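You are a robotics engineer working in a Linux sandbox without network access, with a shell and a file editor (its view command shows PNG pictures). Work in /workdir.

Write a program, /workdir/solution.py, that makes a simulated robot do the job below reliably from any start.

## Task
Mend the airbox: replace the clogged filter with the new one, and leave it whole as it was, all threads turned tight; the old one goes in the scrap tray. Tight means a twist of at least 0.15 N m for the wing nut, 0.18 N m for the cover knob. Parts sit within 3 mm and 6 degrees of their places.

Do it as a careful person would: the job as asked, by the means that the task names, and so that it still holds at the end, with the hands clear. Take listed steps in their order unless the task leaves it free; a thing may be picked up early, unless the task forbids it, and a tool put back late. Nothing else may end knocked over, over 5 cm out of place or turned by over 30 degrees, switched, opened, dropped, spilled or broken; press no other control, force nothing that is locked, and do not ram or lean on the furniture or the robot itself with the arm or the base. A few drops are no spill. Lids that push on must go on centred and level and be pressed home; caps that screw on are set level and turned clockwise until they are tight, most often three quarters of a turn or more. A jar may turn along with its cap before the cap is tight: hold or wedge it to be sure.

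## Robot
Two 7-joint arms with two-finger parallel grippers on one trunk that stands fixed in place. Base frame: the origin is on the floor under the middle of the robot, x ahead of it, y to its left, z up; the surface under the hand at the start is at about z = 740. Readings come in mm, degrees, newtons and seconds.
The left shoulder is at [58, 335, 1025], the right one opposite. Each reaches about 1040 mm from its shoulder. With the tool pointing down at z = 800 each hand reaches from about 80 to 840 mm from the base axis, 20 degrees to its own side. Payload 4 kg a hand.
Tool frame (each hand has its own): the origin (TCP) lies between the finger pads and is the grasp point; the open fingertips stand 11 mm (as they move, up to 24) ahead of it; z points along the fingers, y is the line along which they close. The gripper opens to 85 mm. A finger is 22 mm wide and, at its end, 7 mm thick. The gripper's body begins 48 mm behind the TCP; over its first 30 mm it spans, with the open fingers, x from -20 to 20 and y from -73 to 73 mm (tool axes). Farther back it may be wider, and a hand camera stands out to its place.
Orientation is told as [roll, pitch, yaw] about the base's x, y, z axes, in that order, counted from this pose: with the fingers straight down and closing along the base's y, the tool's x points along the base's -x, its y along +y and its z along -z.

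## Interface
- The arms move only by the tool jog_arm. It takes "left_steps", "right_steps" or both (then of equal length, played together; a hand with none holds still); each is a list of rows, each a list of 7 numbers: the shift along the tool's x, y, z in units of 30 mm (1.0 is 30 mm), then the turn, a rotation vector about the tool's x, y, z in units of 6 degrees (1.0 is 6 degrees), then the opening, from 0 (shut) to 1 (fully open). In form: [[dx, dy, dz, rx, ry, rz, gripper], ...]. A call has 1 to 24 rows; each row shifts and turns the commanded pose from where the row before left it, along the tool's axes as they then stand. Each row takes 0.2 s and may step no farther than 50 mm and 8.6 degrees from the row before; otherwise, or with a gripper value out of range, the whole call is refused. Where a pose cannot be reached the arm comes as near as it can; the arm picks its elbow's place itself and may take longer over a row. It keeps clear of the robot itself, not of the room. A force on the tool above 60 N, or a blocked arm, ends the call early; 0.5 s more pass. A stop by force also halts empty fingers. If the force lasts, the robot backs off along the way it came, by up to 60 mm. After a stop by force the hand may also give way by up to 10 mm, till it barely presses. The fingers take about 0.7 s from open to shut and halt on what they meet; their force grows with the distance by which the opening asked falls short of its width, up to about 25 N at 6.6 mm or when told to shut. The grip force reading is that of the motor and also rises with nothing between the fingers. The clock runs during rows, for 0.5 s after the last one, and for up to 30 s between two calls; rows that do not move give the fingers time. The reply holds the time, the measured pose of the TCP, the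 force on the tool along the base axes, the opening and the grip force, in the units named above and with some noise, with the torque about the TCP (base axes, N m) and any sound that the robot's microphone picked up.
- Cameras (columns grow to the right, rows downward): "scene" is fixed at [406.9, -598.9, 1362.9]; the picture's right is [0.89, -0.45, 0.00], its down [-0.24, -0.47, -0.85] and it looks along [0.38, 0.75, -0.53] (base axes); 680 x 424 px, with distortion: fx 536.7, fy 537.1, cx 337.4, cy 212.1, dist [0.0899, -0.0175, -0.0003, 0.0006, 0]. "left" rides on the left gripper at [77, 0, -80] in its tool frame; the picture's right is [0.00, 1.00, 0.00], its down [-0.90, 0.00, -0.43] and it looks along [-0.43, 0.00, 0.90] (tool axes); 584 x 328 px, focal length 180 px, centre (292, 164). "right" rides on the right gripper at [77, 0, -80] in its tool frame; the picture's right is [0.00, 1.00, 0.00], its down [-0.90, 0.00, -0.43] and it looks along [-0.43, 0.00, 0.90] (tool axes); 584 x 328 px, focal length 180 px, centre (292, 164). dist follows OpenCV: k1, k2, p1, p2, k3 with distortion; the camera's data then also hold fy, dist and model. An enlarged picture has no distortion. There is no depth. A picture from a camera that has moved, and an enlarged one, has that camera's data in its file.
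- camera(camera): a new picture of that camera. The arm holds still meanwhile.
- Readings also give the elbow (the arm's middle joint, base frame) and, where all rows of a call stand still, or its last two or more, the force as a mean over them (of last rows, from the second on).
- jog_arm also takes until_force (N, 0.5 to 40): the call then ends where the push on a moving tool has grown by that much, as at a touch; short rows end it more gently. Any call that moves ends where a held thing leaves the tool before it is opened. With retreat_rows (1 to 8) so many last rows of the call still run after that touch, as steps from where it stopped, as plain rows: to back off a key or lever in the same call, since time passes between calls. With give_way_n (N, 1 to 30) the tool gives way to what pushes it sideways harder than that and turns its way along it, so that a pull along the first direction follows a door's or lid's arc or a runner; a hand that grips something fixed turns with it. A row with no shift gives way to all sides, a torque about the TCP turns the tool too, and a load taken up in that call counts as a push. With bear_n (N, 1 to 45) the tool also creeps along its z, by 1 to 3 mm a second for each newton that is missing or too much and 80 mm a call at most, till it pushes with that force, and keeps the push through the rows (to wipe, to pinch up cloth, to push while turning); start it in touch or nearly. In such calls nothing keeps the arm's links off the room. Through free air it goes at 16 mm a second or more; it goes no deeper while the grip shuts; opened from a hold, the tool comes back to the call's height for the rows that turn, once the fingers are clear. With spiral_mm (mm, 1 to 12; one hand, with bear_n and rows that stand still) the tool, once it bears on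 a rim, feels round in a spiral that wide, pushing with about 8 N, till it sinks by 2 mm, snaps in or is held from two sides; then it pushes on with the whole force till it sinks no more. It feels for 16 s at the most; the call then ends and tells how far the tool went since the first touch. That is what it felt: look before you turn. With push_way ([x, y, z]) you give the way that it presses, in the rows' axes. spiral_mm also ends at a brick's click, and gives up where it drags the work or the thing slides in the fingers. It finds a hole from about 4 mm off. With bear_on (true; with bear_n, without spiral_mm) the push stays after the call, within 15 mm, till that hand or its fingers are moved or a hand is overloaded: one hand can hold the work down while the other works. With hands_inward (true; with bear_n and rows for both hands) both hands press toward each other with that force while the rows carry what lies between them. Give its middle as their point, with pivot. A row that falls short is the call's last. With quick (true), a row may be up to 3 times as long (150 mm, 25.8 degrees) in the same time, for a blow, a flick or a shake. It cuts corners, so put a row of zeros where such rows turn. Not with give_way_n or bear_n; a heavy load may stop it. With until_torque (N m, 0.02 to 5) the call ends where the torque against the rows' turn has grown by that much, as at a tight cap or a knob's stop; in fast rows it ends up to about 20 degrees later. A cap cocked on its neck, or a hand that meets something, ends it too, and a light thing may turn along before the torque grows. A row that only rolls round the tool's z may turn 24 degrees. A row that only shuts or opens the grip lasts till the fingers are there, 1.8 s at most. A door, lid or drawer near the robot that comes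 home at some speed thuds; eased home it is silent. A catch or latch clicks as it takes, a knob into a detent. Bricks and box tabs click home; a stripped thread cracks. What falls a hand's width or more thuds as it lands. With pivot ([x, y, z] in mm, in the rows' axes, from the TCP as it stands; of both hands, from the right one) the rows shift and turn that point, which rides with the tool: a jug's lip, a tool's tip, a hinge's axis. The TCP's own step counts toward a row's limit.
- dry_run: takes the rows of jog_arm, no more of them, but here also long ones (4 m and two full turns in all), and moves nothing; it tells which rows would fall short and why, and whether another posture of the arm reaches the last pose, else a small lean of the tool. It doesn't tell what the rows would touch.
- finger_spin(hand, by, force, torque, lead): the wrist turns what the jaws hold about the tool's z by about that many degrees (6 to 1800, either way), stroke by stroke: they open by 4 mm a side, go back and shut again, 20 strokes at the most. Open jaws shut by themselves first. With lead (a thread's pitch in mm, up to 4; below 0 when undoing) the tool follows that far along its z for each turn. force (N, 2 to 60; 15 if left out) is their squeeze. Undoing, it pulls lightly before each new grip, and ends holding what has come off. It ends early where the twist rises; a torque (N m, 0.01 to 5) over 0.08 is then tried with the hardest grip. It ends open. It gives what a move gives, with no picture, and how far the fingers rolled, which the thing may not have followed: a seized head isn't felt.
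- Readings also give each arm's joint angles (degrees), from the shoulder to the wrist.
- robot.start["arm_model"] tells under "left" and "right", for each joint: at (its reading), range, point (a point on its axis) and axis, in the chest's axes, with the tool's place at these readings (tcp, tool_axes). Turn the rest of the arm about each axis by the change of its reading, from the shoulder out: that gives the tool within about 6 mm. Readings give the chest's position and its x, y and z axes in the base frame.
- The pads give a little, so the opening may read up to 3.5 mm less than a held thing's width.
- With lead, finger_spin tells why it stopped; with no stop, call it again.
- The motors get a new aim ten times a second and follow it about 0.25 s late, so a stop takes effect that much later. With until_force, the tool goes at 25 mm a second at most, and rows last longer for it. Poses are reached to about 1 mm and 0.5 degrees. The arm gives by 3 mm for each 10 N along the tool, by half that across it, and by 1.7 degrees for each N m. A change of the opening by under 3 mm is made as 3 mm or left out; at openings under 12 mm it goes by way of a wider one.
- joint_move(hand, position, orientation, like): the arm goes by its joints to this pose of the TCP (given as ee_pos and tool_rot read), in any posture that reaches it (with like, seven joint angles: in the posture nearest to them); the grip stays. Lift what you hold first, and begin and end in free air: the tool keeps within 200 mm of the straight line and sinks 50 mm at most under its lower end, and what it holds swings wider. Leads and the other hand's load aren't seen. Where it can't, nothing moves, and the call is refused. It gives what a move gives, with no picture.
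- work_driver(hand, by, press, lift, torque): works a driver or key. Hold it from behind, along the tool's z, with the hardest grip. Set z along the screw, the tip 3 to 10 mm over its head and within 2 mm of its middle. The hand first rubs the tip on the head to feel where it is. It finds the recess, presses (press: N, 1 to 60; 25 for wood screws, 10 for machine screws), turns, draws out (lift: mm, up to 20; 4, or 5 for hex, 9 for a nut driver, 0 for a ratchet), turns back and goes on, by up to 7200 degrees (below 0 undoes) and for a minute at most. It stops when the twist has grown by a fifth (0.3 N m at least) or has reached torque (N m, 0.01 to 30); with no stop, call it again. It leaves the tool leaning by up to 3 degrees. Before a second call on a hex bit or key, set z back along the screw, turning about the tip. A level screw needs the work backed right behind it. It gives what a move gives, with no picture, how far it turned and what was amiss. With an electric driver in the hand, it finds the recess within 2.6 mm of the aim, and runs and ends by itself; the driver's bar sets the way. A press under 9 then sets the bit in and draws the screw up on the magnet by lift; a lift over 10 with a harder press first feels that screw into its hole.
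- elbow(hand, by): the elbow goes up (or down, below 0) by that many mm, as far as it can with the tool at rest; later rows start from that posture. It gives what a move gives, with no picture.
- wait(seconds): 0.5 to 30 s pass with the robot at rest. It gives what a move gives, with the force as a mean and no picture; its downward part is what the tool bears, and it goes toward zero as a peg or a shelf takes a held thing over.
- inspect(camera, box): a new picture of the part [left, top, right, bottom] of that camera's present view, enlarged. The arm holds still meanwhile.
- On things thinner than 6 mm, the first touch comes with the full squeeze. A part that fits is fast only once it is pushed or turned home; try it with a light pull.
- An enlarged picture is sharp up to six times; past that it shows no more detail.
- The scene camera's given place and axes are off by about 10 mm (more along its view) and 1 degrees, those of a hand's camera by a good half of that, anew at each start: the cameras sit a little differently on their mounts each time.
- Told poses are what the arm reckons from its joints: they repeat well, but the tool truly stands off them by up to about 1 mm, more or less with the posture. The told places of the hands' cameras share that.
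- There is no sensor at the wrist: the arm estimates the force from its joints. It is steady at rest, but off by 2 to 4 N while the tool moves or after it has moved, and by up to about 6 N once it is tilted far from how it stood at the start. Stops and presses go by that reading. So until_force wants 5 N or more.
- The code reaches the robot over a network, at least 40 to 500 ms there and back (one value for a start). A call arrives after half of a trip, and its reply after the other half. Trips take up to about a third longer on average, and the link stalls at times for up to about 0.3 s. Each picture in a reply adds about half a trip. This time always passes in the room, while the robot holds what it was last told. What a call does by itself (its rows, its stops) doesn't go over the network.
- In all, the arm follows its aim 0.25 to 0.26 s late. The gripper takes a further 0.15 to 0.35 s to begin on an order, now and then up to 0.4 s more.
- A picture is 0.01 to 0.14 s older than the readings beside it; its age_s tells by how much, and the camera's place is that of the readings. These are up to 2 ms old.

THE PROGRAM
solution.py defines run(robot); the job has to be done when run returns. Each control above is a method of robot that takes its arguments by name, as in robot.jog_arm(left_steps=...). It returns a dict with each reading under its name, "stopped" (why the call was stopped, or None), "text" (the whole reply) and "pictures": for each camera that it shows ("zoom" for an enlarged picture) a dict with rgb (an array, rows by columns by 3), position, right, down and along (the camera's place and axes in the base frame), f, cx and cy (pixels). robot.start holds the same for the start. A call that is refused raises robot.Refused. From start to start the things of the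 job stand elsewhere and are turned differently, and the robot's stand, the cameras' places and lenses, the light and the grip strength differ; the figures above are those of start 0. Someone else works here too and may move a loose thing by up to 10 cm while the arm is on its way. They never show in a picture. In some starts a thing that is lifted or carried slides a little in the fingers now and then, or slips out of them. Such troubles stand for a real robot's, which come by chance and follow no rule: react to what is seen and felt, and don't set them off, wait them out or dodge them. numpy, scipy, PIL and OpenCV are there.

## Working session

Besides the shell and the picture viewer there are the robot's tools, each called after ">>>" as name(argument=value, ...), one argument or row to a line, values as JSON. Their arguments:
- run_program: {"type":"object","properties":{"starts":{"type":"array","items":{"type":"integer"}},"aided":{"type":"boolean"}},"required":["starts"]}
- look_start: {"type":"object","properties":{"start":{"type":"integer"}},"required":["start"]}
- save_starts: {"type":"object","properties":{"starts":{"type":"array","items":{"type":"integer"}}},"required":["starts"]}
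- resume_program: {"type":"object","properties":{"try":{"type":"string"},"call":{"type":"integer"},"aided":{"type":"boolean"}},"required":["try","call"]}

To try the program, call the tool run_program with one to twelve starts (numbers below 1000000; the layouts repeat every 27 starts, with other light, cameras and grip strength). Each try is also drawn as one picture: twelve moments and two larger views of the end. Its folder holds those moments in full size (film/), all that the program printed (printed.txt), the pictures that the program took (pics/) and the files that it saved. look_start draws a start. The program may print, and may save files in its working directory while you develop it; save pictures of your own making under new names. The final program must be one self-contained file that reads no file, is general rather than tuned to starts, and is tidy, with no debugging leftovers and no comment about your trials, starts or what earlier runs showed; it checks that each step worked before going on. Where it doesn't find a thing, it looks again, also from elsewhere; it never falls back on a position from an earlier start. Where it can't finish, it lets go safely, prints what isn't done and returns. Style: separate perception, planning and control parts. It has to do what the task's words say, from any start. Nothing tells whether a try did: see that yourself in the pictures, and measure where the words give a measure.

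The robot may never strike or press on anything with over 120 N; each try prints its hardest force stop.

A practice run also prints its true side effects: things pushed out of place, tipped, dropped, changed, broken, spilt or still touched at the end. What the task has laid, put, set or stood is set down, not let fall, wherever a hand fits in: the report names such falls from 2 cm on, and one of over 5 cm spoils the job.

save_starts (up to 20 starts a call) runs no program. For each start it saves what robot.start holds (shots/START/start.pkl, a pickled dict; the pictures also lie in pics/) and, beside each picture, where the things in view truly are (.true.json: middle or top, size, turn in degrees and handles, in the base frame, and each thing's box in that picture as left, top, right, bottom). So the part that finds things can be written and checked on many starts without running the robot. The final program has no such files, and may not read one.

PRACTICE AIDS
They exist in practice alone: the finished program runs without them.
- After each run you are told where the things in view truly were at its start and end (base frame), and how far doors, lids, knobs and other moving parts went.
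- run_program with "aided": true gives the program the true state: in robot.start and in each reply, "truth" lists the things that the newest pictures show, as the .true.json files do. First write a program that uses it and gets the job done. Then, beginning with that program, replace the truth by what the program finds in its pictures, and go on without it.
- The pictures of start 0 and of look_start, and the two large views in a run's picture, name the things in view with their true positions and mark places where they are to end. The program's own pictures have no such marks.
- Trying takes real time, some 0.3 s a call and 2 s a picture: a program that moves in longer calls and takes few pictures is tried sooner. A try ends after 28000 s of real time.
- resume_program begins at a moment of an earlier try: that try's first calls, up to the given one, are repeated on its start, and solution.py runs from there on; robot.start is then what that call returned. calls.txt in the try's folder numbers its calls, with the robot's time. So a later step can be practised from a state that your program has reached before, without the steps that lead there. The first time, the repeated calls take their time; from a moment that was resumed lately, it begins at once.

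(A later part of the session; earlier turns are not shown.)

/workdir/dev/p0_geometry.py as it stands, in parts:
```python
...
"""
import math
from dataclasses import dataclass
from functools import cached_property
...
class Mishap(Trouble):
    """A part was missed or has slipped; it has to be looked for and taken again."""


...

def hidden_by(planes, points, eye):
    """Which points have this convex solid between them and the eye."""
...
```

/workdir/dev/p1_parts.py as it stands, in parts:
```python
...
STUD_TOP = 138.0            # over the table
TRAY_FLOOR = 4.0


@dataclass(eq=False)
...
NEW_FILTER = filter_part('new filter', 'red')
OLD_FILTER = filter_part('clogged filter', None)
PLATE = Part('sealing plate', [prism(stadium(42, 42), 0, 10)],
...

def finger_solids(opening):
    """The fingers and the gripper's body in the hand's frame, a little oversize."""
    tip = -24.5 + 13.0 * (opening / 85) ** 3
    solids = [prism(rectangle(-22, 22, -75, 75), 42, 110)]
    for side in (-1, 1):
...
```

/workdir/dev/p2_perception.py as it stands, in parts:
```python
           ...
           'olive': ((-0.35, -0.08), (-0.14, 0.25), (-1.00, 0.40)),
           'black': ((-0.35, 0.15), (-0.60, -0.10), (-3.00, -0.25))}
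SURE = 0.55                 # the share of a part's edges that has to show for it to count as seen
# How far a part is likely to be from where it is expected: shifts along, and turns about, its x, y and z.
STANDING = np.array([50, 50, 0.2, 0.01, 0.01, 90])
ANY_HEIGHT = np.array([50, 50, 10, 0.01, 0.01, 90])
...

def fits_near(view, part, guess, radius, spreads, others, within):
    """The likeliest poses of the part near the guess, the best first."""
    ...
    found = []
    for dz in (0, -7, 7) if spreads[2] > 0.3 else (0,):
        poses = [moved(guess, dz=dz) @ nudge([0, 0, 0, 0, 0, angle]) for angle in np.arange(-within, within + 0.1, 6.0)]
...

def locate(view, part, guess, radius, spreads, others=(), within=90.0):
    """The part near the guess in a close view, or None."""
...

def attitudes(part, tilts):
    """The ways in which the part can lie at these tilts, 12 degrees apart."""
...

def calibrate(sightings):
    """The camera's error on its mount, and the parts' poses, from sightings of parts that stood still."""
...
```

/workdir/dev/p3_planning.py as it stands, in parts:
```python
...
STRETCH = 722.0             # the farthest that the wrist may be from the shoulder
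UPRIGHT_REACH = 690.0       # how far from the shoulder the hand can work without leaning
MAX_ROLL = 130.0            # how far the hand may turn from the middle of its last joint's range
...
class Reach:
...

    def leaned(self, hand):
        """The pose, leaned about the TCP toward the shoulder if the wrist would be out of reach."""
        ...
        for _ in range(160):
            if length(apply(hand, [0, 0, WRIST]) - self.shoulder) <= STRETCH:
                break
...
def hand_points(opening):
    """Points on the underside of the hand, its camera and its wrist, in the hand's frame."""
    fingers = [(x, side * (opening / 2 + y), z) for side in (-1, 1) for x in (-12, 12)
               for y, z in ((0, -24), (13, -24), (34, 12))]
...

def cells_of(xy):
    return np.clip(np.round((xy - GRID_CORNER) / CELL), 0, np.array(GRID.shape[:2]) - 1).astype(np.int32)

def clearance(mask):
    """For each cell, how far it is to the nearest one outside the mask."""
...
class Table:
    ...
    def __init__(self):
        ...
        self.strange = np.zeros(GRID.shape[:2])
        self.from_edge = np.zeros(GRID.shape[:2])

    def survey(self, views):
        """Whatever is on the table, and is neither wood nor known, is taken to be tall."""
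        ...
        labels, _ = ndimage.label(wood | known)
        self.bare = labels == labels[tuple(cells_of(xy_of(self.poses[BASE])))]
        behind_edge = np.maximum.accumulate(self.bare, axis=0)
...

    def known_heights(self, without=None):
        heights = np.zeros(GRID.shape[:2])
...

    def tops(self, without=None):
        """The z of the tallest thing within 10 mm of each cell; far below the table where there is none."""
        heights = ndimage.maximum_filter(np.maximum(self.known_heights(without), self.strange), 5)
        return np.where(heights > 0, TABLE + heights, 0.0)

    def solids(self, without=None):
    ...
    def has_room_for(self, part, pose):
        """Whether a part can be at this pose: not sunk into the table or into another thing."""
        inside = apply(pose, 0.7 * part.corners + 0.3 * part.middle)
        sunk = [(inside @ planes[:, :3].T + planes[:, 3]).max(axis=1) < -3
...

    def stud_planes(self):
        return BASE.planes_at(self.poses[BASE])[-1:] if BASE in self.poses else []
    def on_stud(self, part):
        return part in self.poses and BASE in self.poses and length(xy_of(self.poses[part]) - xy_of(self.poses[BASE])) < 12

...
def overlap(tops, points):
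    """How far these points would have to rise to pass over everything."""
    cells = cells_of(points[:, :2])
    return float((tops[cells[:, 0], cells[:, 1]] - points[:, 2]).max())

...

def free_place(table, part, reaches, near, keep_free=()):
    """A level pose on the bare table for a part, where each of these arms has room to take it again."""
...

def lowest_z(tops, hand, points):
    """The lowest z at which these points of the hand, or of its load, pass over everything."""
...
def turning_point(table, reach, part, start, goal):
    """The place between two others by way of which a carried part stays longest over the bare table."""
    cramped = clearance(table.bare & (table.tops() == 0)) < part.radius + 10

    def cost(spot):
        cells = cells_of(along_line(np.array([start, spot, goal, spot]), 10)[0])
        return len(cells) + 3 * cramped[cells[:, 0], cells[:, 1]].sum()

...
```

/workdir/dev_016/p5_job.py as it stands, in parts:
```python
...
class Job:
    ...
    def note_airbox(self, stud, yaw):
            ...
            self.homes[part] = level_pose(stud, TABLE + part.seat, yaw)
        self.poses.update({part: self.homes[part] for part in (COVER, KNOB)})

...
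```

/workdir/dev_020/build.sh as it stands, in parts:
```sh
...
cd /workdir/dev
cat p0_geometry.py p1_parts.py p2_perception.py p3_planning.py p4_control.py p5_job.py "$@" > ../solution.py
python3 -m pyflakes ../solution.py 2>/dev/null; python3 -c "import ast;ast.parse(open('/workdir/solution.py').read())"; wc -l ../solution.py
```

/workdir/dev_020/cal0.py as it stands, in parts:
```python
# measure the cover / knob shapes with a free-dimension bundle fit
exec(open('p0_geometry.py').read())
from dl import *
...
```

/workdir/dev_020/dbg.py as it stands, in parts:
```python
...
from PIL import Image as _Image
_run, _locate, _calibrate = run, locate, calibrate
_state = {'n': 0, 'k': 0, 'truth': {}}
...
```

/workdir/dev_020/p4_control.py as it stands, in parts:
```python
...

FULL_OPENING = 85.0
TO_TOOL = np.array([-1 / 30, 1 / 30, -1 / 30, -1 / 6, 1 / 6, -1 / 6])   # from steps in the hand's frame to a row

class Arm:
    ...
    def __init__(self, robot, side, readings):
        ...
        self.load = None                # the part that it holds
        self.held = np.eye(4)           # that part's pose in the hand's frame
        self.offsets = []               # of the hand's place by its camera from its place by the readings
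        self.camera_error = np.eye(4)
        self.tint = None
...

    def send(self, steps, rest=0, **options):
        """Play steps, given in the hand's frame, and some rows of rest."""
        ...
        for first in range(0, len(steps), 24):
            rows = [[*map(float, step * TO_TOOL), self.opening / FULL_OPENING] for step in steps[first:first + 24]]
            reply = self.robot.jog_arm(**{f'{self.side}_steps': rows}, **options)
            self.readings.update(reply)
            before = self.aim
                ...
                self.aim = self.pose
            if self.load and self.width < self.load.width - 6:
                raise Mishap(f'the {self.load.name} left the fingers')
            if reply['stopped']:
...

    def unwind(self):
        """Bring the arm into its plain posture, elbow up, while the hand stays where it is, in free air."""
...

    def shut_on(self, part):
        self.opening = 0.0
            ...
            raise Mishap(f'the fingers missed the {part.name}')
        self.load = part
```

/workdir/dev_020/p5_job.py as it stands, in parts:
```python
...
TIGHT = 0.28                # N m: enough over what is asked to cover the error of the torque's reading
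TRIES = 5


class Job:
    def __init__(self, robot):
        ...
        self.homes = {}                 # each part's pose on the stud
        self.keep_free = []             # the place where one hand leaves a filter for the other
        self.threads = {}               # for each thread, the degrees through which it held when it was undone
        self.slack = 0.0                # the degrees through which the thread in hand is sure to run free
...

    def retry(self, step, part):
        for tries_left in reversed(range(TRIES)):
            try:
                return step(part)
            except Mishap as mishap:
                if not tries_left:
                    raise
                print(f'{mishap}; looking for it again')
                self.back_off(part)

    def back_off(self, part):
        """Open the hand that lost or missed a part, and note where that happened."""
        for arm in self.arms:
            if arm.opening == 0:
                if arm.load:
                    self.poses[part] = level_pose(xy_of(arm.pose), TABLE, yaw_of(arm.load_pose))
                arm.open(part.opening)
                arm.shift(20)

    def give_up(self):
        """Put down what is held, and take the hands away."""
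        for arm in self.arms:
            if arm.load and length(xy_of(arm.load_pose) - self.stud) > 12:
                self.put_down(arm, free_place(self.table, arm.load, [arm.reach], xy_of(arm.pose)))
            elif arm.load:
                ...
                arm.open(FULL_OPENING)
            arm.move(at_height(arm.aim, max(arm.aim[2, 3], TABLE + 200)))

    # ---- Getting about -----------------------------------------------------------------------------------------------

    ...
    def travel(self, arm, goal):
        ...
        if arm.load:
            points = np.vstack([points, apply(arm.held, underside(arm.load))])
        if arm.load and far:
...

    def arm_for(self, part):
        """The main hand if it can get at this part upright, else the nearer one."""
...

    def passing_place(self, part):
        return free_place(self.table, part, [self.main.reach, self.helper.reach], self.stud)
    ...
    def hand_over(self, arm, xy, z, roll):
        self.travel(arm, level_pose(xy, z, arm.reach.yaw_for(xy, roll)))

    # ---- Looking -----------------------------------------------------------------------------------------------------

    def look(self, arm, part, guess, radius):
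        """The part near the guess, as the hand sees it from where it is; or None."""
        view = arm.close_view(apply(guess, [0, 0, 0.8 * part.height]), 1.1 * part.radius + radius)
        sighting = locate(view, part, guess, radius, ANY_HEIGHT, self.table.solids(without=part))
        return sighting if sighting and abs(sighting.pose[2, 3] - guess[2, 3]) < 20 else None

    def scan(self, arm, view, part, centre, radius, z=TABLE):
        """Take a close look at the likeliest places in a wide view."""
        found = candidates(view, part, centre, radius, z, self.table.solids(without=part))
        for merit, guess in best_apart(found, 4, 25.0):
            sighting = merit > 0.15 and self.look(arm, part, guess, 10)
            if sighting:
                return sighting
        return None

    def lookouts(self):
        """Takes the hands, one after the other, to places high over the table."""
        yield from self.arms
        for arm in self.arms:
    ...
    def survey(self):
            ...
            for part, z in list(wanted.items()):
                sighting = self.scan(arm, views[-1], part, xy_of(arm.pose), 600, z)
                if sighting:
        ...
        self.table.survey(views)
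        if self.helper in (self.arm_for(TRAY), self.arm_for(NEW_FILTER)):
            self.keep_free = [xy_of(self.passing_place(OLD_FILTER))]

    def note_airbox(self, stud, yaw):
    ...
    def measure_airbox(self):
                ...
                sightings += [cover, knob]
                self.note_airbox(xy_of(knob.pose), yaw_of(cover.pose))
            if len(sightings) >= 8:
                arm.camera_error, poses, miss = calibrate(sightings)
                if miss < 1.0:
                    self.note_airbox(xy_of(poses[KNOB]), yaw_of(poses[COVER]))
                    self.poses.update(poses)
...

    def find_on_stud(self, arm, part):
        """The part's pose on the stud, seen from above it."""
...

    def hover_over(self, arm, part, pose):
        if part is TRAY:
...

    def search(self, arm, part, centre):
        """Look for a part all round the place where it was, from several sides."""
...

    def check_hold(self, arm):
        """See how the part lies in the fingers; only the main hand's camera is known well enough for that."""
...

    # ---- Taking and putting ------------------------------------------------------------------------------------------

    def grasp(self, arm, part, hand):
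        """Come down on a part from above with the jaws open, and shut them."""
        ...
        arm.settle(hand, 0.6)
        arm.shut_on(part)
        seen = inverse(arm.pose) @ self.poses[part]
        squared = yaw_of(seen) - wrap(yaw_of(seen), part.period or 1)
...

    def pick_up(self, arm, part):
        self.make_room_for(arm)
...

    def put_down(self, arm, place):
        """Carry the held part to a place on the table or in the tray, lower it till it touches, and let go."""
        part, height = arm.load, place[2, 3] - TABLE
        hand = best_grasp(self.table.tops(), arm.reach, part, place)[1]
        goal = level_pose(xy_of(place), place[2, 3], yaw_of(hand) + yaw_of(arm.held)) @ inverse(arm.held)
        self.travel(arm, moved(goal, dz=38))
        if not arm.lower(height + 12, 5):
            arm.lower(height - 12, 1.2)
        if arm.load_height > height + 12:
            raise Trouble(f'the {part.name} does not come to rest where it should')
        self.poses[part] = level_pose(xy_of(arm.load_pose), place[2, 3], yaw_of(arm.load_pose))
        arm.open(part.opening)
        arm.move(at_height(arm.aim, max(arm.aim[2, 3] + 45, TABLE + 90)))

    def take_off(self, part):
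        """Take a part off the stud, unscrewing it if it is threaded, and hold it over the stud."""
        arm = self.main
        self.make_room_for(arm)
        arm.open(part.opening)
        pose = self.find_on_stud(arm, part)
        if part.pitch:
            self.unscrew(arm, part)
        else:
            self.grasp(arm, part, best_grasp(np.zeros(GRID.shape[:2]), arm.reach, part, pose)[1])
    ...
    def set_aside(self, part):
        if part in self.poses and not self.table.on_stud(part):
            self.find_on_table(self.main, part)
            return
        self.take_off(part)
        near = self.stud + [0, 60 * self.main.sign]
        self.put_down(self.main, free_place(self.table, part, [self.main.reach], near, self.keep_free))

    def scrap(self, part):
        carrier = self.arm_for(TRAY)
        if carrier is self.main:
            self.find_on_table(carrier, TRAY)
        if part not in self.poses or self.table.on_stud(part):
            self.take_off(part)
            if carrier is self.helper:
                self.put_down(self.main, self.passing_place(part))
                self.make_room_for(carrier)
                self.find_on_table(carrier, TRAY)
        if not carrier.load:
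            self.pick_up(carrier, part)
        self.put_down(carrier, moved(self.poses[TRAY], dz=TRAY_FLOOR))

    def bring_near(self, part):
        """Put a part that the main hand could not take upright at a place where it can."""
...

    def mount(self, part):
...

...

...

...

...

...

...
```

```bash
cd /workdir/dev && cat > /tmp/e.py <<'EOF'
from ed import F
f=F('p0_geometry.py')
f.rep('''    """A part was missed or has slipped; it has to be looked for and taken again."""
''','''    """A part was missed, has slipped or is not where it should be; it has to be looked for and taken again."""

    def __init__(self, part, what):
        super().__init__(f'the {part.name} {what}')
        self.part = part
''')
f.rep('''def hidden_by(''','''def depth_in(planes, points):
    """How far inside a convex solid each point lies; below zero for those outside."""
    return -(points @ planes[:, :3].T + planes[:, 3]).max(axis=1)


def hidden_by(''')
f.save()
f=F('p1_parts.py')
f.rep("filter_part('clogged filter', None)","filter_part('clogged filter', 'rust')")
f.rep('''def finger_solids(opening):
    """The fingers and the gripper's body in the hand's frame, a little oversize."""
    tip = -24.5 + 13.0 * (opening / 85) ** 3
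''','''def fingertip(opening):
    """The z of the fingers' ends in the hand's frame."""
    return -24.5 + 13.0 * (opening / FULL_OPENING) ** 3


def finger_solids(opening):
    """The fingers and the gripper's body in the hand's frame, a little oversize."""
    tip = fingertip(opening)
''')
f.rep("TRAY_FLOOR = 4.0\n","TRAY_FLOOR = 4.0\nFULL_OPENING = 85.0\n")
f.save()
f=F('p2_perception.py')
f.rep("""           'olive'""","""           'rust': ((-0.02, 0.45), (-0.40, -0.03), (-2.20, 0.00)),
           'olive'""")
f.rep("""(-3.00, -0.25))}""","""(-3.00, -0.25)),
           'rubber': ((-0.35, -0.02), (-0.60, -0.15), (-3.00, -0.65))}""")
f.rep('''def fits_near(''','''def upside_down(part, pose, views):
    """Whether a part whose two ends have the same shape is better told the other way up.

    Either end of a filter may be its top; the underside of the plate is its rubber.
    """
    if part is not PLATE:
        return part in (NEW_FILTER, OLD_FILTER) and tilt_of(pose) > 90
    votes = 0.0
    for view in views:
        for z, sign in ((0, -1), (part.height, 1)):
            points = apply(pose, circle(13, z))
            points = points[view.shows(points, part.planes_at(pose))]
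            votes += sign * (view.has_colour(points, 'rubber') - 0.5).sum()
    return votes > 0


def fits_near(''')
f.sub('def calibrate',None,'''def reconcile(sightings, poses, spreads, camera_spreads):
    """From several sightings of parts that stood still: the camera's error, their poses, and the usual miss."""
    parts = list(poses)

    def placed(values, part):
        return poses[part] @ nudge(values[6 + 6 * parts.index(part):][:6])

    def misses(values):
        error = nudge(values[:6])
        return np.concatenate([s.misses(placed(values, s.part), s.view.camera @ error) for s in sightings])

    spreads = np.concatenate([camera_spreads, *[spreads] * len(parts)])
    values = np.zeros(len(spreads))
    for noise in (20, 4, 1, 0.6):
        values = solve(misses, values, spreads, noise, 100 * len(sightings))
    return nudge(values[:6]), {part: placed(values, part) for part in parts}, float(np.median(np.abs(misses(values))))


''')
f.rep("STANDING = np.array([50, 50, 0.2, 0.01, 0.01, 90])","STANDING = np.array([50, 50, 0.02, 0.01, 0.01, 90])")
f.rep("if spreads[2] > 0.3 else","if spreads[2] > 0.3 else")
f.save()

f=F('p3_planning.py')
f.rep('''    def leaned(self, hand):''','''    def suits(self, hand):
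        return abs(self.roll(hand)) <= MAX_ROLL and FOLD < length(apply(hand, [0, 0, WRIST]) - self.shoulder) < STRETCH

    def leaned(self, hand):''')
f.rep('''UPRIGHT_REACH =''','''FOLD = 340.0                # the nearest
MAX_LEAN = 60.0             # of the hand from the upright
UPRIGHT_REACH =''')
f.sub('''    fingers = [(x, side''','def cells_of','''    tip = fingertip(opening)
    fingers = [(x, side * (opening / 2 + y), tip + z) for side in (-1, 1) for x in (-11.5, 11.5)
               for y, z in ((0, 0), (9, 0), (15, 25), (34, 35))]
    body = [(x, y, 48) for x in (-22, 22) for y in np.linspace(-75, 75, 9)]
    camera = [(x, y, 60) for x in (-98, -80, -62) for y in (-18, 0, 18)]
    return np.vstack([fingers, body, camera, circle(45, 70), *(circle(68, z) for z in np.arange(76, WRIST + 50, 40))])


def hull_points(part):
    """Points that cover a part's underside and its corners, in its own frame."""
    outline = part.corners[ConvexHull(part.corners[:, :2]).vertices, :2]
    rim = along_line(lifted(outline, 0), 12)[0]
    return np.vstack([rim * share for share in (1, 0.7, 0.35)] + [np.zeros((1, 3)), part.corners])


''')
f.rep('''    def tops(self, without=None):
        """The z of the tallest thing within 10 mm of each cell; far below the table where there is none."""
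        heights = ndimage.maximum_filter(np.maximum(self.known_heights(without), self.strange), 5)
        return np.where(heights > 0, TABLE + heights, 0.0)
''','''    def tops(self, without=None, margin=10):
        """The z of the tallest thing within the margin of each cell; far below the table where there is none."""
        heights = np.maximum(self.known_heights(without), self.strange)
        heights = ndimage.maximum_filter(heights, 1 + 2 * round(margin / CELL))
        return np.where(heights > 0, TABLE + heights, 0.0)

    def room(self, without=None):
        """For each cell, how far the table is bare and free all round it."""
        return clearance(self.bare & (self.tops(without) == 0))

    def spots(self, part, centre, radius):
        """A raster of points round a centre, on whatever level a part could lie there."""
        spacing = 0.7 * part.radius + 14
        marks = np.arange(-(radius // spacing), radius // spacing + 1) * spacing
        places = np.array([(x, y) for x in marks for y in marks if math.hypot(x, y) <= radius]) + centre
        return np.column_stack([places, TABLE + values_at(ndimage.grey_opening(self.known_heights(), 3), places)])

    def block(self, xy, radius, z):
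        """Note something unknown that the hand has felt."""
        self.strange = np.maximum(self.strange, (np.linalg.norm(GRID - xy, axis=2) < radius) * (z - TABLE))
''')
f.sub('''        inside = apply(pose, 0.7''','    def stud_planes','''        inside = apply(pose, part.middle + (part.corners - part.middle) * [0.85, 0.85, 0.5])
        depths = [depth_in(planes, inside) for thing, place in self.poses.items() if thing is not part
                  for planes in thing.planes_at(place)]
        return (np.max([TABLE - inside[:, 2], *depths], axis=0) > 5).mean() < 0.15

''')
f.rep('''def clearance(mask):''','''def values_at(grid, points):
    cells = cells_of(np.asarray(points)[..., :2])
    return grid[cells[..., 0], cells[..., 1]]


def clearance(mask):''')
f.rep('''labels == labels[tuple(cells_of(xy_of(self.poses[BASE])))]''','''labels == values_at(labels, xy_of(self.poses[BASE]))''')
f.rep('''    cells = cells_of(points[:, :2])
    return float((tops[cells[:, 0], cells[:, 1]] - points[:, 2]).max())''','''    return float((values_at(tops, points) - points[:, 2]).max())''')
f.rep('''        return part in self.poses and BASE in self.poses and length(xy_of(self.poses[part]) - xy_of(self.poses[BASE])) < 12''','''        return {part, BASE} <= set(self.poses) and length(xy_of(self.poses[part]) - xy_of(self.poses[BASE])) < 12''')
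f.sub('def free_place','def lowest_z','''def stance(part, held, points):
    """The pose on a level at z = 0, nearest to the upright, in which a hand can put down a part that it holds so."""
    axis = np.cross(held[:3, 2] - [0.02, 0, 0], [0, 0, 1])
    for lean in np.linspace(min(tilt_of(held), MAX_LEAN), 0, 16):
        pose = part.laid(turn(axis * lean / max(length(axis), 1e-9)) @ held[:3, :3], np.zeros(2), 0)
        if apply(pose @ inverse(held), points)[:, 2].min() > 1.5:
            return pose
    return None


def pinch_poses(part, pose):
    """Hand poses round each of a part's pinches, with its point 12 mm up the pads; gives (width, sideways, hand)."""
    for point, span in part.pinches:
        width = 2 * length(span)
        for closing in np.outer((-2, 2), pose[:3, :3] @ span) / width:
            if abs(closing[2]) < 0.7:
                sideways = np.array([closing[1], -closing[0], 0]) / length(closing[:2])
                over = frame(apply(pose, point), np.column_stack([sideways, closing, np.cross(sideways, closing)]))
                for lean, x in itertools.product(np.arange(-45, 46, 7.5), (-7, 0, 7)):
                    yield width, x, over @ nudge([0, 0, 0, 0, lean, 0]) @ nudge([x, 0, -fingertip(width) - 12, 0, 0, 0])


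def pinches(table, reach, part, pose):
    """Ways to take a part however it lies and to stand it up, the best first; each is (width, hand, stance)."""
    tops = np.maximum(table.tops(without=part, margin=5), TABLE)
    body = np.vstack([hull_points(part), *(points for points, _ in part.samples)])
    options = []
    for width, x, hand in pinch_poses(part, pose):
        opening = min(width + 12, FULL_OPENING)
        points = np.vstack([hand_points(width), hand_points(opening)])
        shallow = np.clip((overlap(tops, apply(hand, points)) + 1.5) / hand[2, 2], 0, 9)
        hand = hand @ nudge([0, 0, shallow, 0, 0, 0])
        crowding = max(0.0, overlap(tops, apply(hand, points)))
        held = inverse(hand) @ pose
        if not reach.suits(hand) or overlap(tops * 0 + TABLE, apply(hand, points)) > 0:
            continue
        if any(depth_in(planes_of(solid), apply(held, body)).max() > 0 for solid in finger_solids(opening)):
            continue
        standing = stance(part, held, points)
        if standing is not None:
            leans = tilt_of(hand) + tilt_of(standing @ inverse(held))
            cost = 0.7 * tilt_of(standing) + 0.2 * leans + 8 * crowding + shallow ** 2 / 5 + abs(x) / 2
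            options.append((cost + abs(reach.roll(hand)) / 30, width, hand, standing))
    return [option[1:] for option in sorted(options, key=lambda option: option[0])]


def free_spots(table, part, reaches, near):
    """Places on the bare table for a part, within reach of these arms and off the lanes if may be; the best first."""
    room = table.room(without=part)
    for margin, farthest in ((35, 650), (20, 650), (10, UPRIGHT_REACH)):
        usable = (room > part.radius + margin) & (table.from_edge > part.radius + 20 + margin)
        for reach in reaches:
            usable &= (reach.distance(GRID) > 340) & (reach.distance(GRID) < farthest)
        spots = GRID[::3, ::3][usable[::3, ::3]]
        costs = (np.linalg.norm(spots - near, axis=1) - 1.5 * np.minimum(values_at(room, spots), part.radius + 60)
                 - np.minimum(values_at(table.from_edge, spots), 130))
        if part in STACK:
            costs += 3 * np.maximum(part.radius + 60 - values_at(table.from_lanes, spots), 0)
        yield from spots[np.argsort(costs)[:150]]
    raise Trouble(f'there is no room on the table for the {part.name}')


def free_place(table, part, reaches, near):
    """A level pose on the bare table for a part, where each of these arms has room to take it again."""
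    tops = table.tops(without=part)
    for spot in free_spots(table, part, reaches, near):
        for roll in (0, 45, -45, 90):
            pose = level_pose(spot, TABLE, reaches[0].yaw_for(spot, roll))
            if all(best_grasp(tops, reach, part, pose)[0] < 1.3 for reach in reaches):
                return pose


def standing_places(table, reach, part, standing, held, points):
    """Hand poses, the best first, that put a held part down on the bare table in this stance."""
    tops = table.tops()
    for spot in free_spots(table, part, [reach], xy_of(table.poses[BASE])):
        hands = [level_pose(spot, TABLE, yaw) @ standing @ inverse(held) for yaw in range(0, 360, 15)]
        hands = [hand for hand in hands if reach.suits(hand) and overlap(tops, apply(hand, points)) < -10]
        yield from sorted(hands, key=lambda hand: length(apply(hand, [0, 0, WRIST]) - reach.shoulder))[:2]


''')
f.rep("        self.from_edge = np.zeros(GRID.shape[:2])\n","        self.from_edge = np.zeros(GRID.shape[:2])\n        self.from_lanes = np.full(GRID.shape[:2], np.inf)\n")
f.rep('''    def known_heights(''','''    def keep_free(self, start, goal):
        """Note a lane along which a filter is to be carried."""
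        lane = np.zeros(GRID.shape[:2], bool)
        lane[tuple(cells_of(np.linspace(start, goal, 200)).T)] = True
        self.from_lanes = np.minimum(self.from_lanes, clearance(~lane))

    def known_heights(''')
f.rep("clearance(table.bare & (table.tops() == 0)) < part.radius + 10","table.room() < part.radius + 10")
f.rep('''        cells = cells_of(along_line(np.array([start, spot, goal, spot]), 10)[0])
        return len(cells) + 3 * cramped[cells[:, 0], cells[:, 1]].sum()''','''        return (1 + 3 * values_at(cramped, along_line(np.array([start, spot, goal, spot]), 10)[0])).sum()''')
f.save()
f=F('p0_geometry.py'); f.rep("import math\n","import itertools\nimport math\n").save()
f=F('p4_control.py')
f.rep("FULL_OPENING = 85.0\n","")
f.rep('''        self.held = np.eye(4)           # that part's pose in the hand's frame
''','''        self.held = np.eye(4)           # that part's pose in the hand's frame
        self.span = 0.0                 # and its width between the pads
''')
f.rep("self.load and self.width < self.load.width - 6:","self.load and self.width < self.span - 6:")
f.rep("raise Mishap(f'the {self.load.name} left the fingers')","raise Mishap(self.load, 'left the fingers')")
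f.sub("    def shut_on",None,'''    def shut_on(self, part, span):
        self.opening = 0.0
        self.send([], rest=2)
        if not -4.5 < self.width - span < 2.0:
            raise Mishap(part, 'was missed by the fingers')
        self.load, self.span = part, span


''')
f.rep('''    def send(self, steps''','''    def rows_for(self, steps):
        return {f'{self.side}_steps': [[*map(float, step * TO_TOOL), self.opening / FULL_OPENING] for step in steps]}

    def can_reach(self, goal):
        poses = [self.aim, *self.reach.line(self.aim, self.roll, goal, 100)[::-3][::-1]]
        steps = [steps_of(inverse(before) @ after) for before, after in zip(poses, poses[1:])]
        return 'fall short' not in self.robot.dry_run(**self.rows_for(steps))['text']

    def send(self, steps''')
f.rep('''            rows = [[*map(float, step * TO_TOOL), self.opening / FULL_OPENING] for step in steps[first:first + 24]]
            reply = self.robot.jog_arm(**{f'{self.side}_steps': rows}, **options)
''','''            reply = self.robot.jog_arm(**self.rows_for(steps[first:first + 24]), **options)
''')
f.save()
EOF
PYTHONPATH=. python3 /tmp/e.py; cat > t9.py <<'EOF'
"""pinch planning for each resting attitude"""
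from lib import *
T=Table(); T.bare[:]=True; T.from_edge[:]=200; T.poses[BASE]=level_pose([620,0],TABLE,0)
R=Reach(np.array([58,335,1025.]))
for part,tilts in ((NEW_FILTER,(22,90)),(COVER,(25,90,145,180)),(KNOB,(0,90,125,180)),(NUT,(0,90,130)),(PLATE,(15,90,180))):
    for tilt in tilts:
        o=[]; t0=time.time()
        for yaw in (0,90,180,270):
            pose=part.laid(turn([0,0,yaw])@turn([tilt,0,0]),np.array([500,200.]),TABLE)
            P=pinches(T,R,part,pose)
            if not P: o.append('none'); continue
            w,h,s=P[0]; held=inverse(h)@pose
            g=next(standing_places(T,R,part,s,held,hand_points(w+12)),None)
            tipz=apply(h,hand_points(w))[:,2].min()-TABLE
            o.append('w%d lean%d clr%.0f ->tilt%d put%d r%d'%(w,tilt_of(h),tipz,tilt_of(s),tilt_of(g),R.roll(g)))
        print(part.name[-6:],tilt,o,'%.1fs'%((time.time()-t0)/4),flush=True)
EOF
export OMP_NUM_THREADS=1 OPENBLAS_NUM_THREADS=1; timeout 560 python3 t9.py
```

```text
filter 22 ['w54 lean21 clr28 ->tilt0 put0 r-123', 'w54 lean21 clr28 ->tilt0 put0 r-123', 'w54 lean21 clr28 ->tilt0 put0 r-123', 'w54 lean21 clr28 ->tilt0 put0 r-123'] 0.1s
filter 90 ['w50 lean0 clr36 ->tilt30 put59 r38', 'w50 lean0 clr36 ->tilt30 put59 r-46', 'w50 lean0 clr36 ->tilt30 put59 r-46', 'w50 lean0 clr36 ->tilt30 put59 r38'] 0.2s
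cover 25 ['w38 lean24 clr77 ->tilt0 put0 r-122', 'w66 lean22 clr84 ->tilt0 put2 r-2', 'w66 lean0 clr88 ->tilt0 put24 r-122', 'w66 lean0 clr88 ->tilt0 put24 r-122'] 0.3s
cover 90 ['w66 lean0 clr36 ->tilt29 put59 r41', 'w66 lean0 clr27 ->tilt29 put59 r40', 'w66 lean29 clr23 ->tilt0 put59 r-122', 'w66 lean15 clr24 ->tilt14 put59 r-123'] 0.1s
cover 145 ['w78 lean54 clr43 ->tilt75 put59 r45', 'w78 lean54 clr43 ->tilt75 put59 r45', 'w78 lean54 clr43 ->tilt75 put59 r128', 'w78 lean54 clr43 ->tilt75 put59 r128'] 0.3s
cover 180 ['w78 lean45 clr65 ->tilt75 put59 r45', 'w78 lean45 clr65 ->tilt75 put59 r45', 'w78 lean45 clr65 ->tilt75 put59 r45', 'w78 lean45 clr65 ->tilt75 put59 r45'] 0.3s
r knob 0 ['w33 lean0 clr2 ->tilt0 put0 r-125', 'w36 lean0 clr2 ->tilt0 put0 r-125', 'w33 lean0 clr2 ->tilt0 put0 r-125', 'w36 lean0 clr2 ->tilt0 put0 r-125'] 0.7s
r knob 90 ['w36 lean22 clr2 ->tilt7 put59 r-36', 'w36 lean22 clr2 ->tilt7 put59 r-36', 'w36 lean29 clr2 ->tilt0 put59 r-36', 'w36 lean15 clr2 ->tilt31 put44 r128'] 0.3s
r knob 125 ['w36 lean22 clr2 ->tilt42 put59 r-36', 'w36 lean22 clr2 ->tilt42 put59 r-36', 'w36 lean45 clr2 ->tilt32 put47 r-36', 'w36 lean22 clr3 ->tilt66 put35 r128'] 0.3s
r knob 180 ['w33 lean45 clr1 ->tilt75 put59 r-37', 'w33 lean45 clr1 ->tilt75 put59 r-37', 'w33 lean45 clr1 ->tilt75 put59 r-37', 'w33 lean45 clr1 ->tilt75 put59 r-37'] 0.6s
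ng nut 0 ['w38 lean7 clr2 ->tilt0 put7 r128', 'w38 lean7 clr2 ->tilt0 put7 r128', 'w38 lean7 clr2 ->tilt0 put7 r128', 'w38 lean7 clr2 ->tilt0 put7 r128'] 0.2s
ng nut 90 ['w38 lean22 clr1 ->tilt7 put59 r-37', 'w38 lean22 clr1 ->tilt7 put59 r-37', 'w38 lean22 clr1 ->tilt7 put59 r-37', 'w38 lean22 clr1 ->tilt23 put44 r127'] 0.1s
ng nut 130 ['w38 lean0 clr2 ->tilt70 put59 r-36', 'w38 lean0 clr2 ->tilt70 put59 r-36', 'w38 lean0 clr2 ->tilt70 put59 r-36', 'w38 lean0 clr2 ->tilt86 put44 r128'] 0.1s
 plate 15 ['w42 lean3 clr2 ->tilt11 put2 r-4', 'w42 lean3 clr2 ->tilt11 put2 r-4', 'w42 lean3 clr2 ->tilt11 put2 r-124', 'w42 lean3 clr2 ->tilt11 put2 r-124'] 1.0s
 plate 90 ['w42 lean7 clr7 ->tilt22 put59 r-35', 'w42 lean7 clr7 ->tilt22 put59 r-35', 'w42 lean45 clr2 ->tilt20 put23 r-124', 'w42 lean22 clr3 ->tilt27 put40 r129'] 0.5s
 plate 180 ['w42 lean29 clr0 ->tilt90 put59 r41', 'w42 lean29 clr0 ->tilt90 put59 r41', 'w42 lean29 clr0 ->tilt90 put59 r41', 'w42 lean29 clr0 ->tilt90 put59 r41'] 1.0s
```

```bash
cd /workdir/dev && cat > /tmp/e.py <<'EOF'
from ed import F
f=F('p3_planning.py')
f.rep("options.append((cost + abs(reach.roll(hand)) / 30, width, hand, standing))","options.append((cost + width / 2 + abs(reach.roll(hand)) / 30, width, hand, standing))")
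f.rep("yield from sorted(hands, key=lambda hand: length(apply(hand, [0, 0, WRIST]) - reach.shoulder))[:2]",
      "yield from sorted(hands, key=lambda hand: abs(reach.roll(hand)) + reach.stretch(hand) / 4)[:2]")
f.rep('''    def suits(self, hand):
        return abs(self.roll(hand)) <= MAX_ROLL and FOLD < length(apply(hand, [0, 0, WRIST]) - self.shoulder) < STRETCH
''','''    def stretch(self, hand):
        return length(apply(hand, [0, 0, WRIST]) - self.shoulder)

    def suits(self, hand):
        return abs(self.roll(hand)) <= MAX_ROLL and FOLD < self.stretch(hand) < STRETCH
''')
f.rep("if length(apply(hand, [0, 0, WRIST]) - self.shoulder) <= STRETCH:","if self.stretch(hand) <= STRETCH:")
f.rep("if not reach.suits(hand) or overlap(tops * 0 + TABLE, apply(hand, points)) > 0:","if not reach.suits(hand) or apply(hand, points)[:, 2].min() < TABLE:")
f.save()

f=F('p5_job.py')
f.rep("TRIES = 5\n","TRIES = 8\nLOOKOUT = TABLE + 195       # the z from which a hand looks for a lost part\n")
f.rep("        self.keep_free = []             # the place where one hand leaves a filter for the other\n","")
f.sub("    def retry(","    def give_up",'''    def retry(self, step, part):
        lost = None
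        for tries_left in reversed(range(TRIES)):
            try:
                if lost:
                    self.recover(*lost)
                return step(part)
            except Mishap as mishap:
                if not tries_left:
                    raise
                print(f'{mishap}; looking for it again')
                lost = mishap.part, self.back_off(mishap.part)

    def back_off(self, part):
        """Open and lift the hand that lost or missed a part; gives the pose in which the part was last known."""
        last = self.poses.pop(part, None)
        for arm in self.arms:
            last = arm.load_pose if arm.load else last
            if arm.opening == 0:
                arm.open(min(arm.span + 12, FULL_OPENING))
            arm.withdraw(LOOKOUT)
        return last

''')
f.rep("            arm.move(at_height(arm.aim, max(arm.aim[2, 3], TABLE + 200)))\n\n    # ---- Getting","            arm.withdraw(LOOKOUT)\n\n    # ---- Getting")
f.rep("            arm.move(at_height(arm.aim, max(arm.aim[2, 3], TABLE + 200)))\n","            arm.withdraw(LOOKOUT)\n")
f.rep("underside(arm.load)","hull_points(arm.load)")
f.rep('''        self.travel(arm, level_pose(xy, z, arm.reach.yaw_for(xy, roll)))
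''','''        hand = level_pose(xy, z, arm.reach.yaw_for(xy, roll))
        self.travel(arm, at_height(hand, max(z, lowest_z(self.table.tops(), hand, hand_points(arm.width)))))
''')
f.sub("    def look(self","    def lookouts",'''    def look(self, arm, part, guess, radius):
        """The part near the guess and the right way up, as the hand sees it from where it is; or None."""
        view = arm.close_view(apply(guess, [0, 0, 0.8 * part.height]), 1.1 * part.radius + radius)
        sighting = locate(view, part, guess, radius, ANY_HEIGHT, self.table.solids(without=part))
        if sighting and abs(sighting.pose[2, 3] - guess[2, 3]) < 20 and not upside_down(part, sighting.pose, [view]):
            return sighting
        return None

    def scan(self, arm, view, part, z):
        """Take a close look at the likeliest places for an upright part in a wide view."""
        spots = lifted(self.table.spots(part, xy_of(arm.pose), 600)[:, :2], z)
        for merit, guess in best_apart(candidates(view, part, spots, [0], self.table.solids(without=part)), 4, 25.0):
            sighting = merit > 0.1 and self.look(arm, part, guess, 12)
            if sighting:
                return sighting
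        return None

''')
f.rep("self.scan(arm, views[-1], part, xy_of(arm.pose), 600, z)","self.scan(arm, views[-1], part, z)")
f.rep('''        if self.helper in (self.arm_for(TRAY), self.arm_for(NEW_FILTER)):
            self.keep_free = [xy_of(self.passing_place(OLD_FILTER))]
''','''        for part in (TRAY, NEW_FILTER):
            end = self.poses[part] if self.arm_for(part) is self.main else self.passing_place(OLD_FILTER)
            self.table.keep_free(self.stud, xy_of(end))
''')
f.rep('''                arm.camera_error, poses, miss = calibrate(sightings)
                if miss < 1.0:
''','''                error, poses, miss = reconcile(sightings, {part: self.homes[part] for part in (COVER, KNOB)},
                                               STANDING, CAMERA_ERROR)
                if miss < 1.0:
                    arm.camera_error = error
''')
f.rep('''                self.note_airbox(xy_of(knob.pose), yaw_of(cover.pose))
''','''                self.note_airbox(xy_of(knob.pose), yaw_of(cover.pose))
                self.poses[KNOB] = level_pose(self.stud, TABLE + KNOB.seat, yaw_of(knob.pose))
''')
f.rep("{part: self.homes[part] for part in (COVER, KNOB)}","{part: self.poses[part] for part in (COVER, KNOB)}")
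f.sub("    def find_on_stud","    def hover_over",'''    def seen_on_stud(self, arm, part, guess):
        """Look for a part on the stud from several sides, at each height at which it can rest there."""
        aslant = wrap(yaw_of(guess) + 60 - arm.reach.yaw_for(self.stud, 0), 180)
        as_it_is = np.clip(arm.roll, -MAX_ROLL, MAX_ROLL) if length(xy_of(arm.pose) - self.stud) < 5 else 0
        heights = [part.seat, *(ledge for ledge in part.ledges if ledge > part.seat + 12)]
        heights.sort(key=lambda height: abs(TABLE + height - guess[2, 3]))
        for roll in (aslant if part is NUT else as_it_is, 50, -50, 110):
            self.hand_over(arm, self.stud, TABLE + max(part.seat + part.grip, STUD_TOP) + 35, roll)
            for height in heights:
                sighting = self.look(arm, part, level_pose(self.stud, TABLE + height, yaw_of(guess)), 6)
                if sighting and length(xy_of(sighting.pose) - self.stud) < 12:
                    self.poses[part] = sighting.pose
                    return True
        return False

    def find_on_stud(self, arm, part):
        if not self.seen_on_stud(arm, part, self.poses[part]):
            raise Mishap(part, 'is not to be seen on the stud')
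        return self.poses[part]

    def find_on_table(self, arm, part):
        """Hover over an upright part and find its pose."""
        for _ in range(3):
            guess = self.poses[part]
            self.travel(arm, self.hover_over(arm, part, guess))
            sighting = self.look(arm, part, guess, 14)
            if not sighting:
                raise Mishap(part, 'is not as it was')
            if arm is self.main and abs(sighting.pose[2, 3] - guess[2, 3]) < 3:
                sighting = fit(sighting.view, part, at_height(sighting.pose, guess[2, 3]), sighting.pose, STANDING,
                               self.table.solids(without=part))
            self.poses[part] = level_pose(xy_of(sighting.pose), guess[2, 3], yaw_of(sighting.pose))
            if length(xy_of(sighting.pose) - xy_of(sighting.view.hand)) < 20:
                break
        return self.poses[part]

''')
f.sub("    def search(self","    def check_hold","")
f.rep('''    # ---- Taking and putting --''','''    # ---- Getting a lost part back ------------------------------------------------------------------------------------

    def recover(self, part, last):
        """Find a part however it has come to lie, and see that it is on the stud or stands free on the table."""
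        if length(xy_of(last) - self.stud) < 25 and self.seen_on_stud(self.main, part, last):
            return
        pose = self.poses[part] = self.search(part, part.place_at(last))
        arm = self.arm_for(part)
        if part is TRAY or (tilt_of(pose) < 5 and self.stands_free(arm, part, pose)):
            self.poses[part] = level_pose(xy_of(pose), TABLE, yaw_of(pose))
        else:
            self.make_room_for(arm)
            self.stand_up(arm, part, pose)

    def stands_free(self, arm, part, pose):
        return (pose[2, 3] < TABLE + 3.5 and arm.reach.distance(xy_of(pose)) < UPRIGHT_REACH
                and values_at(self.table.room(without=part), xy_of(pose)) > part.radius
                and best_grasp(self.table.tops(without=part), arm.reach, part, pose)[0] < 1.3)

    def viewpoints(self, centre):
        """Where to look from, as (place, roll): all round the centre first, then all over the table."""
        places = GRID[20::36, 20::36][self.table.bare[20::36, 20::36]]
        places = [xy for xy in places if any(320 < arm.reach.distance(xy) < 760 for arm in self.arms)]
        places.sort(key=lambda xy: length(xy - centre))
        return [(centre, roll) for roll in (0, 115, -115, 55)] + [(xy, roll) for roll in (-60, 60) for xy in places]

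    def search(self, part, centre):
        """The pose of a part that may lie anywhere and anyhow."""
        for xy, roll in self.viewpoints(centre):
            arm = self.arm_near(xy)
            self.make_room_for(arm)
            arm.open(FULL_OPENING)
            self.hand_over(arm, xy, LOOKOUT + part.radius / 2, roll)
            view, others = arm.sharp_view(), self.table.solids()
            found = candidates(view, part, self.table.spots(part, xy, 190), part.rests, others)
            starts = [rocked(view, part, pose, others) for _, pose in best_apart(
                [(merit, pose) for merit, pose in found if self.table.has_room_for(part, pose)], 25, 3.0)]
            sightings = [fit(view, part, start, start, LOOSE, others) for start in starts]
            found = [(s.share, s.pose) for s in sightings if believable(s, others)
                     and self.table.has_room_for(part, s.pose)]
            for _, guess in best_apart(found, 2, 3.0):
                pose = self.confirm(part, guess)
                if pose is not None:
                    return pose
        raise Trouble(f'the {part.name} is lost')

    def confirm(self, part, guess):
        """The pose on which close looks from three sides agree; or None."""
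        arm = self.arm_near(part.place_at(guess))
        self.make_room_for(arm)
        sightings, others = [], self.table.solids()
        for misses_left, roll in zip((4, 3, 2, 1, 0), (0, 110, -110, -55, 55)):
            self.hand_over(arm, part.place_at(guess), apply(guess, part.corners)[:, 2].max() + 60, roll)
            view = arm.close_view(apply(guess, part.middle), 1.2 * max(part.radius, length(part.middle)) + 16)
            sighting = locate(view, part, guess, 14, LOOSE, others, within=6)
            if sighting:
                sightings.append(sighting)
                guess = sighting.pose
            if len(sightings) == 3 or len(sightings) + misses_left < 2:
                break
        if len(sightings) < 2:
            return None
        doubt = CAMERA_ERROR / (20 if arm is self.main else 1)
        _, poses, miss = reconcile(sightings, {part: guess}, LOOSE, doubt)
        if miss > 1.2 or not self.table.has_room_for(part, poses[part]):
            return None
        if upside_down(part, poses[part], [sighting.view for sighting in sightings]):
            return poses[part] @ nudge([0, 0, part.height, 180, 0, 0])
        return poses[part]

    def stand_up(self, arm, part, pose):
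        """Take a part as it lies, and put it down at a free place as nearly upright as the hand can."""
        for width, hand, standing in pinches(self.table, arm.reach, part, pose)[:30]:
            if arm.can_reach(hand):
                break
        else:
            raise Trouble(f'the {part.name} lies where no hand can get at it')
        arm.open(min(width + 12, FULL_OPENING))
        points = hand_points(arm.opening)
        self.travel(arm, hand @ nudge([0, 0, 45, 0, 0, 0]))
        self.close_in(arm, part, hand, width)
        arm.held = inverse(hand) @ pose
        del self.poses[part]
        arm.shift(30, 8, until_force=20)
        places = standing_places(self.table, arm.reach, part, standing, arm.held, points)
        self.set_down(arm, next(goal for goal in places if arm.can_reach(goal)))
        self.find_on_table(arm, part)

    # ---- Taking and putting --''')
f.sub("    def grasp(self","    def pick_up",'''    @staticmethod
    def close_in(arm, part, hand, span):
        """Go the last bit to a part with the jaws open, and shut them."""
        if arm.move(hand, 5, until_force=12) and length((inverse(hand) @ arm.pose)[:3, 3]) > 2.5:
            raise Mishap(part, 'was in the way of the fingers')
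        arm.settle(hand, 0.6)
        arm.shut_on(part, span)

    def grasp(self, arm, part, hand):
        """Take an upright part from above."""
        self.travel(arm, at_height(hand, max(arm.aim[2, 3], hand[2, 3] + 25)))
        arm.move(moved(hand, dz=part.height - part.grip + 28))
        self.close_in(arm, part, hand, part.width)
        seen = inverse(arm.pose) @ self.poses[part]
        squared = yaw_of(seen) - wrap(yaw_of(seen), part.period or 1)
        arm.held = level_pose([seen[0, 3], 0], seen[2, 3], squared)

''')
f.sub("    def put_down","    def take_off",'''    def put_down(self, arm, place):
        """Put the held part upright at a place on the table or in the tray."""
        hand = best_grasp(self.table.tops(), arm.reach, arm.load, place)[1]
        self.set_down(arm, level_pose(xy_of(place), place[2, 3], yaw_of(hand) + yaw_of(arm.held)) @ inverse(arm.held))

    def set_down(self, arm, goal):
        """Carry the held part to where this pose of the hand has it, lower it till it touches, and let go."""
        part, place = arm.load, goal @ arm.held
        height = place[2, 3] - TABLE
        self.travel(arm, moved(goal, dz=38))
        if not arm.lower(height + 12, 5):
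            arm.lower(height - 12, 1.2)
        if arm.load_height > height + 10:
            print(f'something is in the way of the {part.name}; choosing another place')
            self.table.block(xy_of(place), part.radius, part.foot_at(arm.load_pose))
            arm.shift(20)
            self.put_down(arm, free_place(self.table, part, [arm.reach], xy_of(place)))
            return
        self.poses[part] = level_pose(xy_of(arm.load_pose), part.foot_at(place), yaw_of(arm.load_pose))
        arm.open(min(arm.span + 12, FULL_OPENING))
        arm.withdraw(TABLE + 90)

''')
f.rep('''        if part in self.poses and not self.table.on_stud(part):
            self.find_on_table(self.main, part)
            return
        self.take_off(part)
        near = self.stud + [0, 60 * self.main.sign]
        self.put_down(self.main, free_place(self.table, part, [self.main.reach], near, self.keep_free))
''','''        if self.table.on_stud(part):
            self.take_off(part)
            near = self.stud + [0, 60 * self.main.sign]
            self.put_down(self.main, free_place(self.table, part, [self.main.reach], near))
            self.find_on_table(self.main, part)
''')
f.sub("    def scrap(","    def bring_near",'''    def scrap(self, part):
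        carrier = self.arm_for(TRAY)
        if self.table.on_stud(part):
            if carrier is self.main:
                self.find_on_table(carrier, TRAY)
            self.take_off(part)
            if carrier is self.helper:
                self.put_down(self.main, self.passing_place(part))
        if not carrier.load:
            self.bring_near(carrier, part)
            self.make_room_for(carrier)
            self.find_on_table(carrier, TRAY)
            self.pick_up(carrier, part)
        self.put_down(carrier, moved(self.poses[TRAY], dz=TRAY_FLOOR))
        self.find_on_table(carrier, part)
        self.find_on_table(carrier, TRAY)
        if not self.table.in_tray(part):
            raise Mishap(part, 'is not in the tray')

''')
f.sub("    def bring_near","    def mount",'''    def bring_near(self, taker, part):
        """Put a part that this hand could not take upright at a place where it can."""
        if taker.reach.distance(xy_of(self.poses[part])) > UPRIGHT_REACH:
            arm = self.arm_for(part)
            self.pick_up(arm, part)
            self.put_down(arm, free_place(self.table, part, [arm.reach, taker.reach], self.stud))

''')
f.rep("self.bring_near(part)","self.bring_near(arm, part)")
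f.rep("raise Mishap(f'the {part.name} is not home')","raise Mishap(part, 'is not home')")
f.rep("        arm.shut_on(part)\n","        arm.shut_on(part, part.width)\n")
f.sub("    def arm_for","    def passing_place",'''    def arm_near(self, xy):
        """The main hand if it can work upright at this place, else the nearer one."""
        if self.main.reach.distance(xy) <= UPRIGHT_REACH:
            return self.main
        return min(self.arms, key=lambda arm: arm.reach.distance(xy))

    def arm_for(self, part):
        return self.arm_near(xy_of(self.poses[part]))

''')
f.rep('''        if arm.load_height > rest + 3:
            raise Trouble(f'the {part.name} does not go down the stud')
''','''        if arm.load_height > rest + 3:
            arm.shift(STUD_TOP + 10 - arm.load_height, 5, until_force=15)
            self.put_down(arm, free_place(self.table, part, [arm.reach], self.stud))
            raise Mishap(part, 'did not go down the stud')
''')
f.save()

f=F('p4_control.py')
f.rep('''    def unwind(self):''','''    def withdraw(self, z):
        """Draw the hand back along its fingers, and then up to this z at least."""
        if self.aim[2, 3] < z - 1 or tilt_of(self.aim) > 20:
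            self.move(self.aim @ nudge([0, 0, 40, 0, 0, 0]), 10)
            self.move(at_height(self.aim, max(self.aim[2, 3], z)))

    def unwind(self):''')
f.rep("        self.opening = 0.0\n        self.send([], rest=2)\n","        self.opening, self.span = 0.0, span\n        self.send([], rest=2)\n")
f.rep("        self.load, self.span = part, span\n","        self.load = part\n")
f.save()

f=F('p2_perception.py')
f.sub("def locate(","def attitudes",'''def believable(sighting, others):
    return sighting.share >= SURE and colour_share(sighting.view, sighting.part, sighting.pose, others) > 0.25


def locate(view, part, guess, radius, spreads, others=(), within=90.0):
    """The part near the guess in a close view, or None."""
    sightings = fits_near(view, part, guess, radius, spreads, others, within)
    return sightings[0] if sightings and believable(sightings[0], others) else None


''')
f.save()
f=F('dbg.py')
f.rep("_run, _locate, _calibrate = run, locate, calibrate","_run, _locate, _reconcile = run, locate, reconcile")
f.sub("def calibrate","def run(robot)","""def reconcile(sightings, *a):
    e, p, m = _reconcile(sightings, *a); _log('   CAL', _show(e), {k.name: (_show(v), apply(v, k.middle).round(1).tolist(), round(tilt_of(v))) for k, v in p.items()}, round(m, 2), 'TRUE', [_true(k) for k in p]); return e, p, m
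def _true(part):
    t = _state['truth'].get({'cover': 'airbox cover'}.get(part.name, part.name)); return t and (t['centre'], t['yaw'], t['tilt'])
""")
f.save()
EOF
PYTHONPATH=. python3 /tmp/e.py; grep -n "spreads\[0\] < 10\|spreads'\]\[0\]<10" *.py | cut -c1-80; ./build.sh dbg.py
```

```text
dbg.py:37:          ' inhand %s' % _show(inverse(view.hand) @ b.pose) if b and s
refit.py:11:    if NEWF: v.fingers=[planes_of(apply(v.hand,s)) for s in finger_s
refit.py:17:    held=d['spreads'][0]<10
t6.py:8:    held=d['spreads'][0]<10
1824 ../solution.py
```

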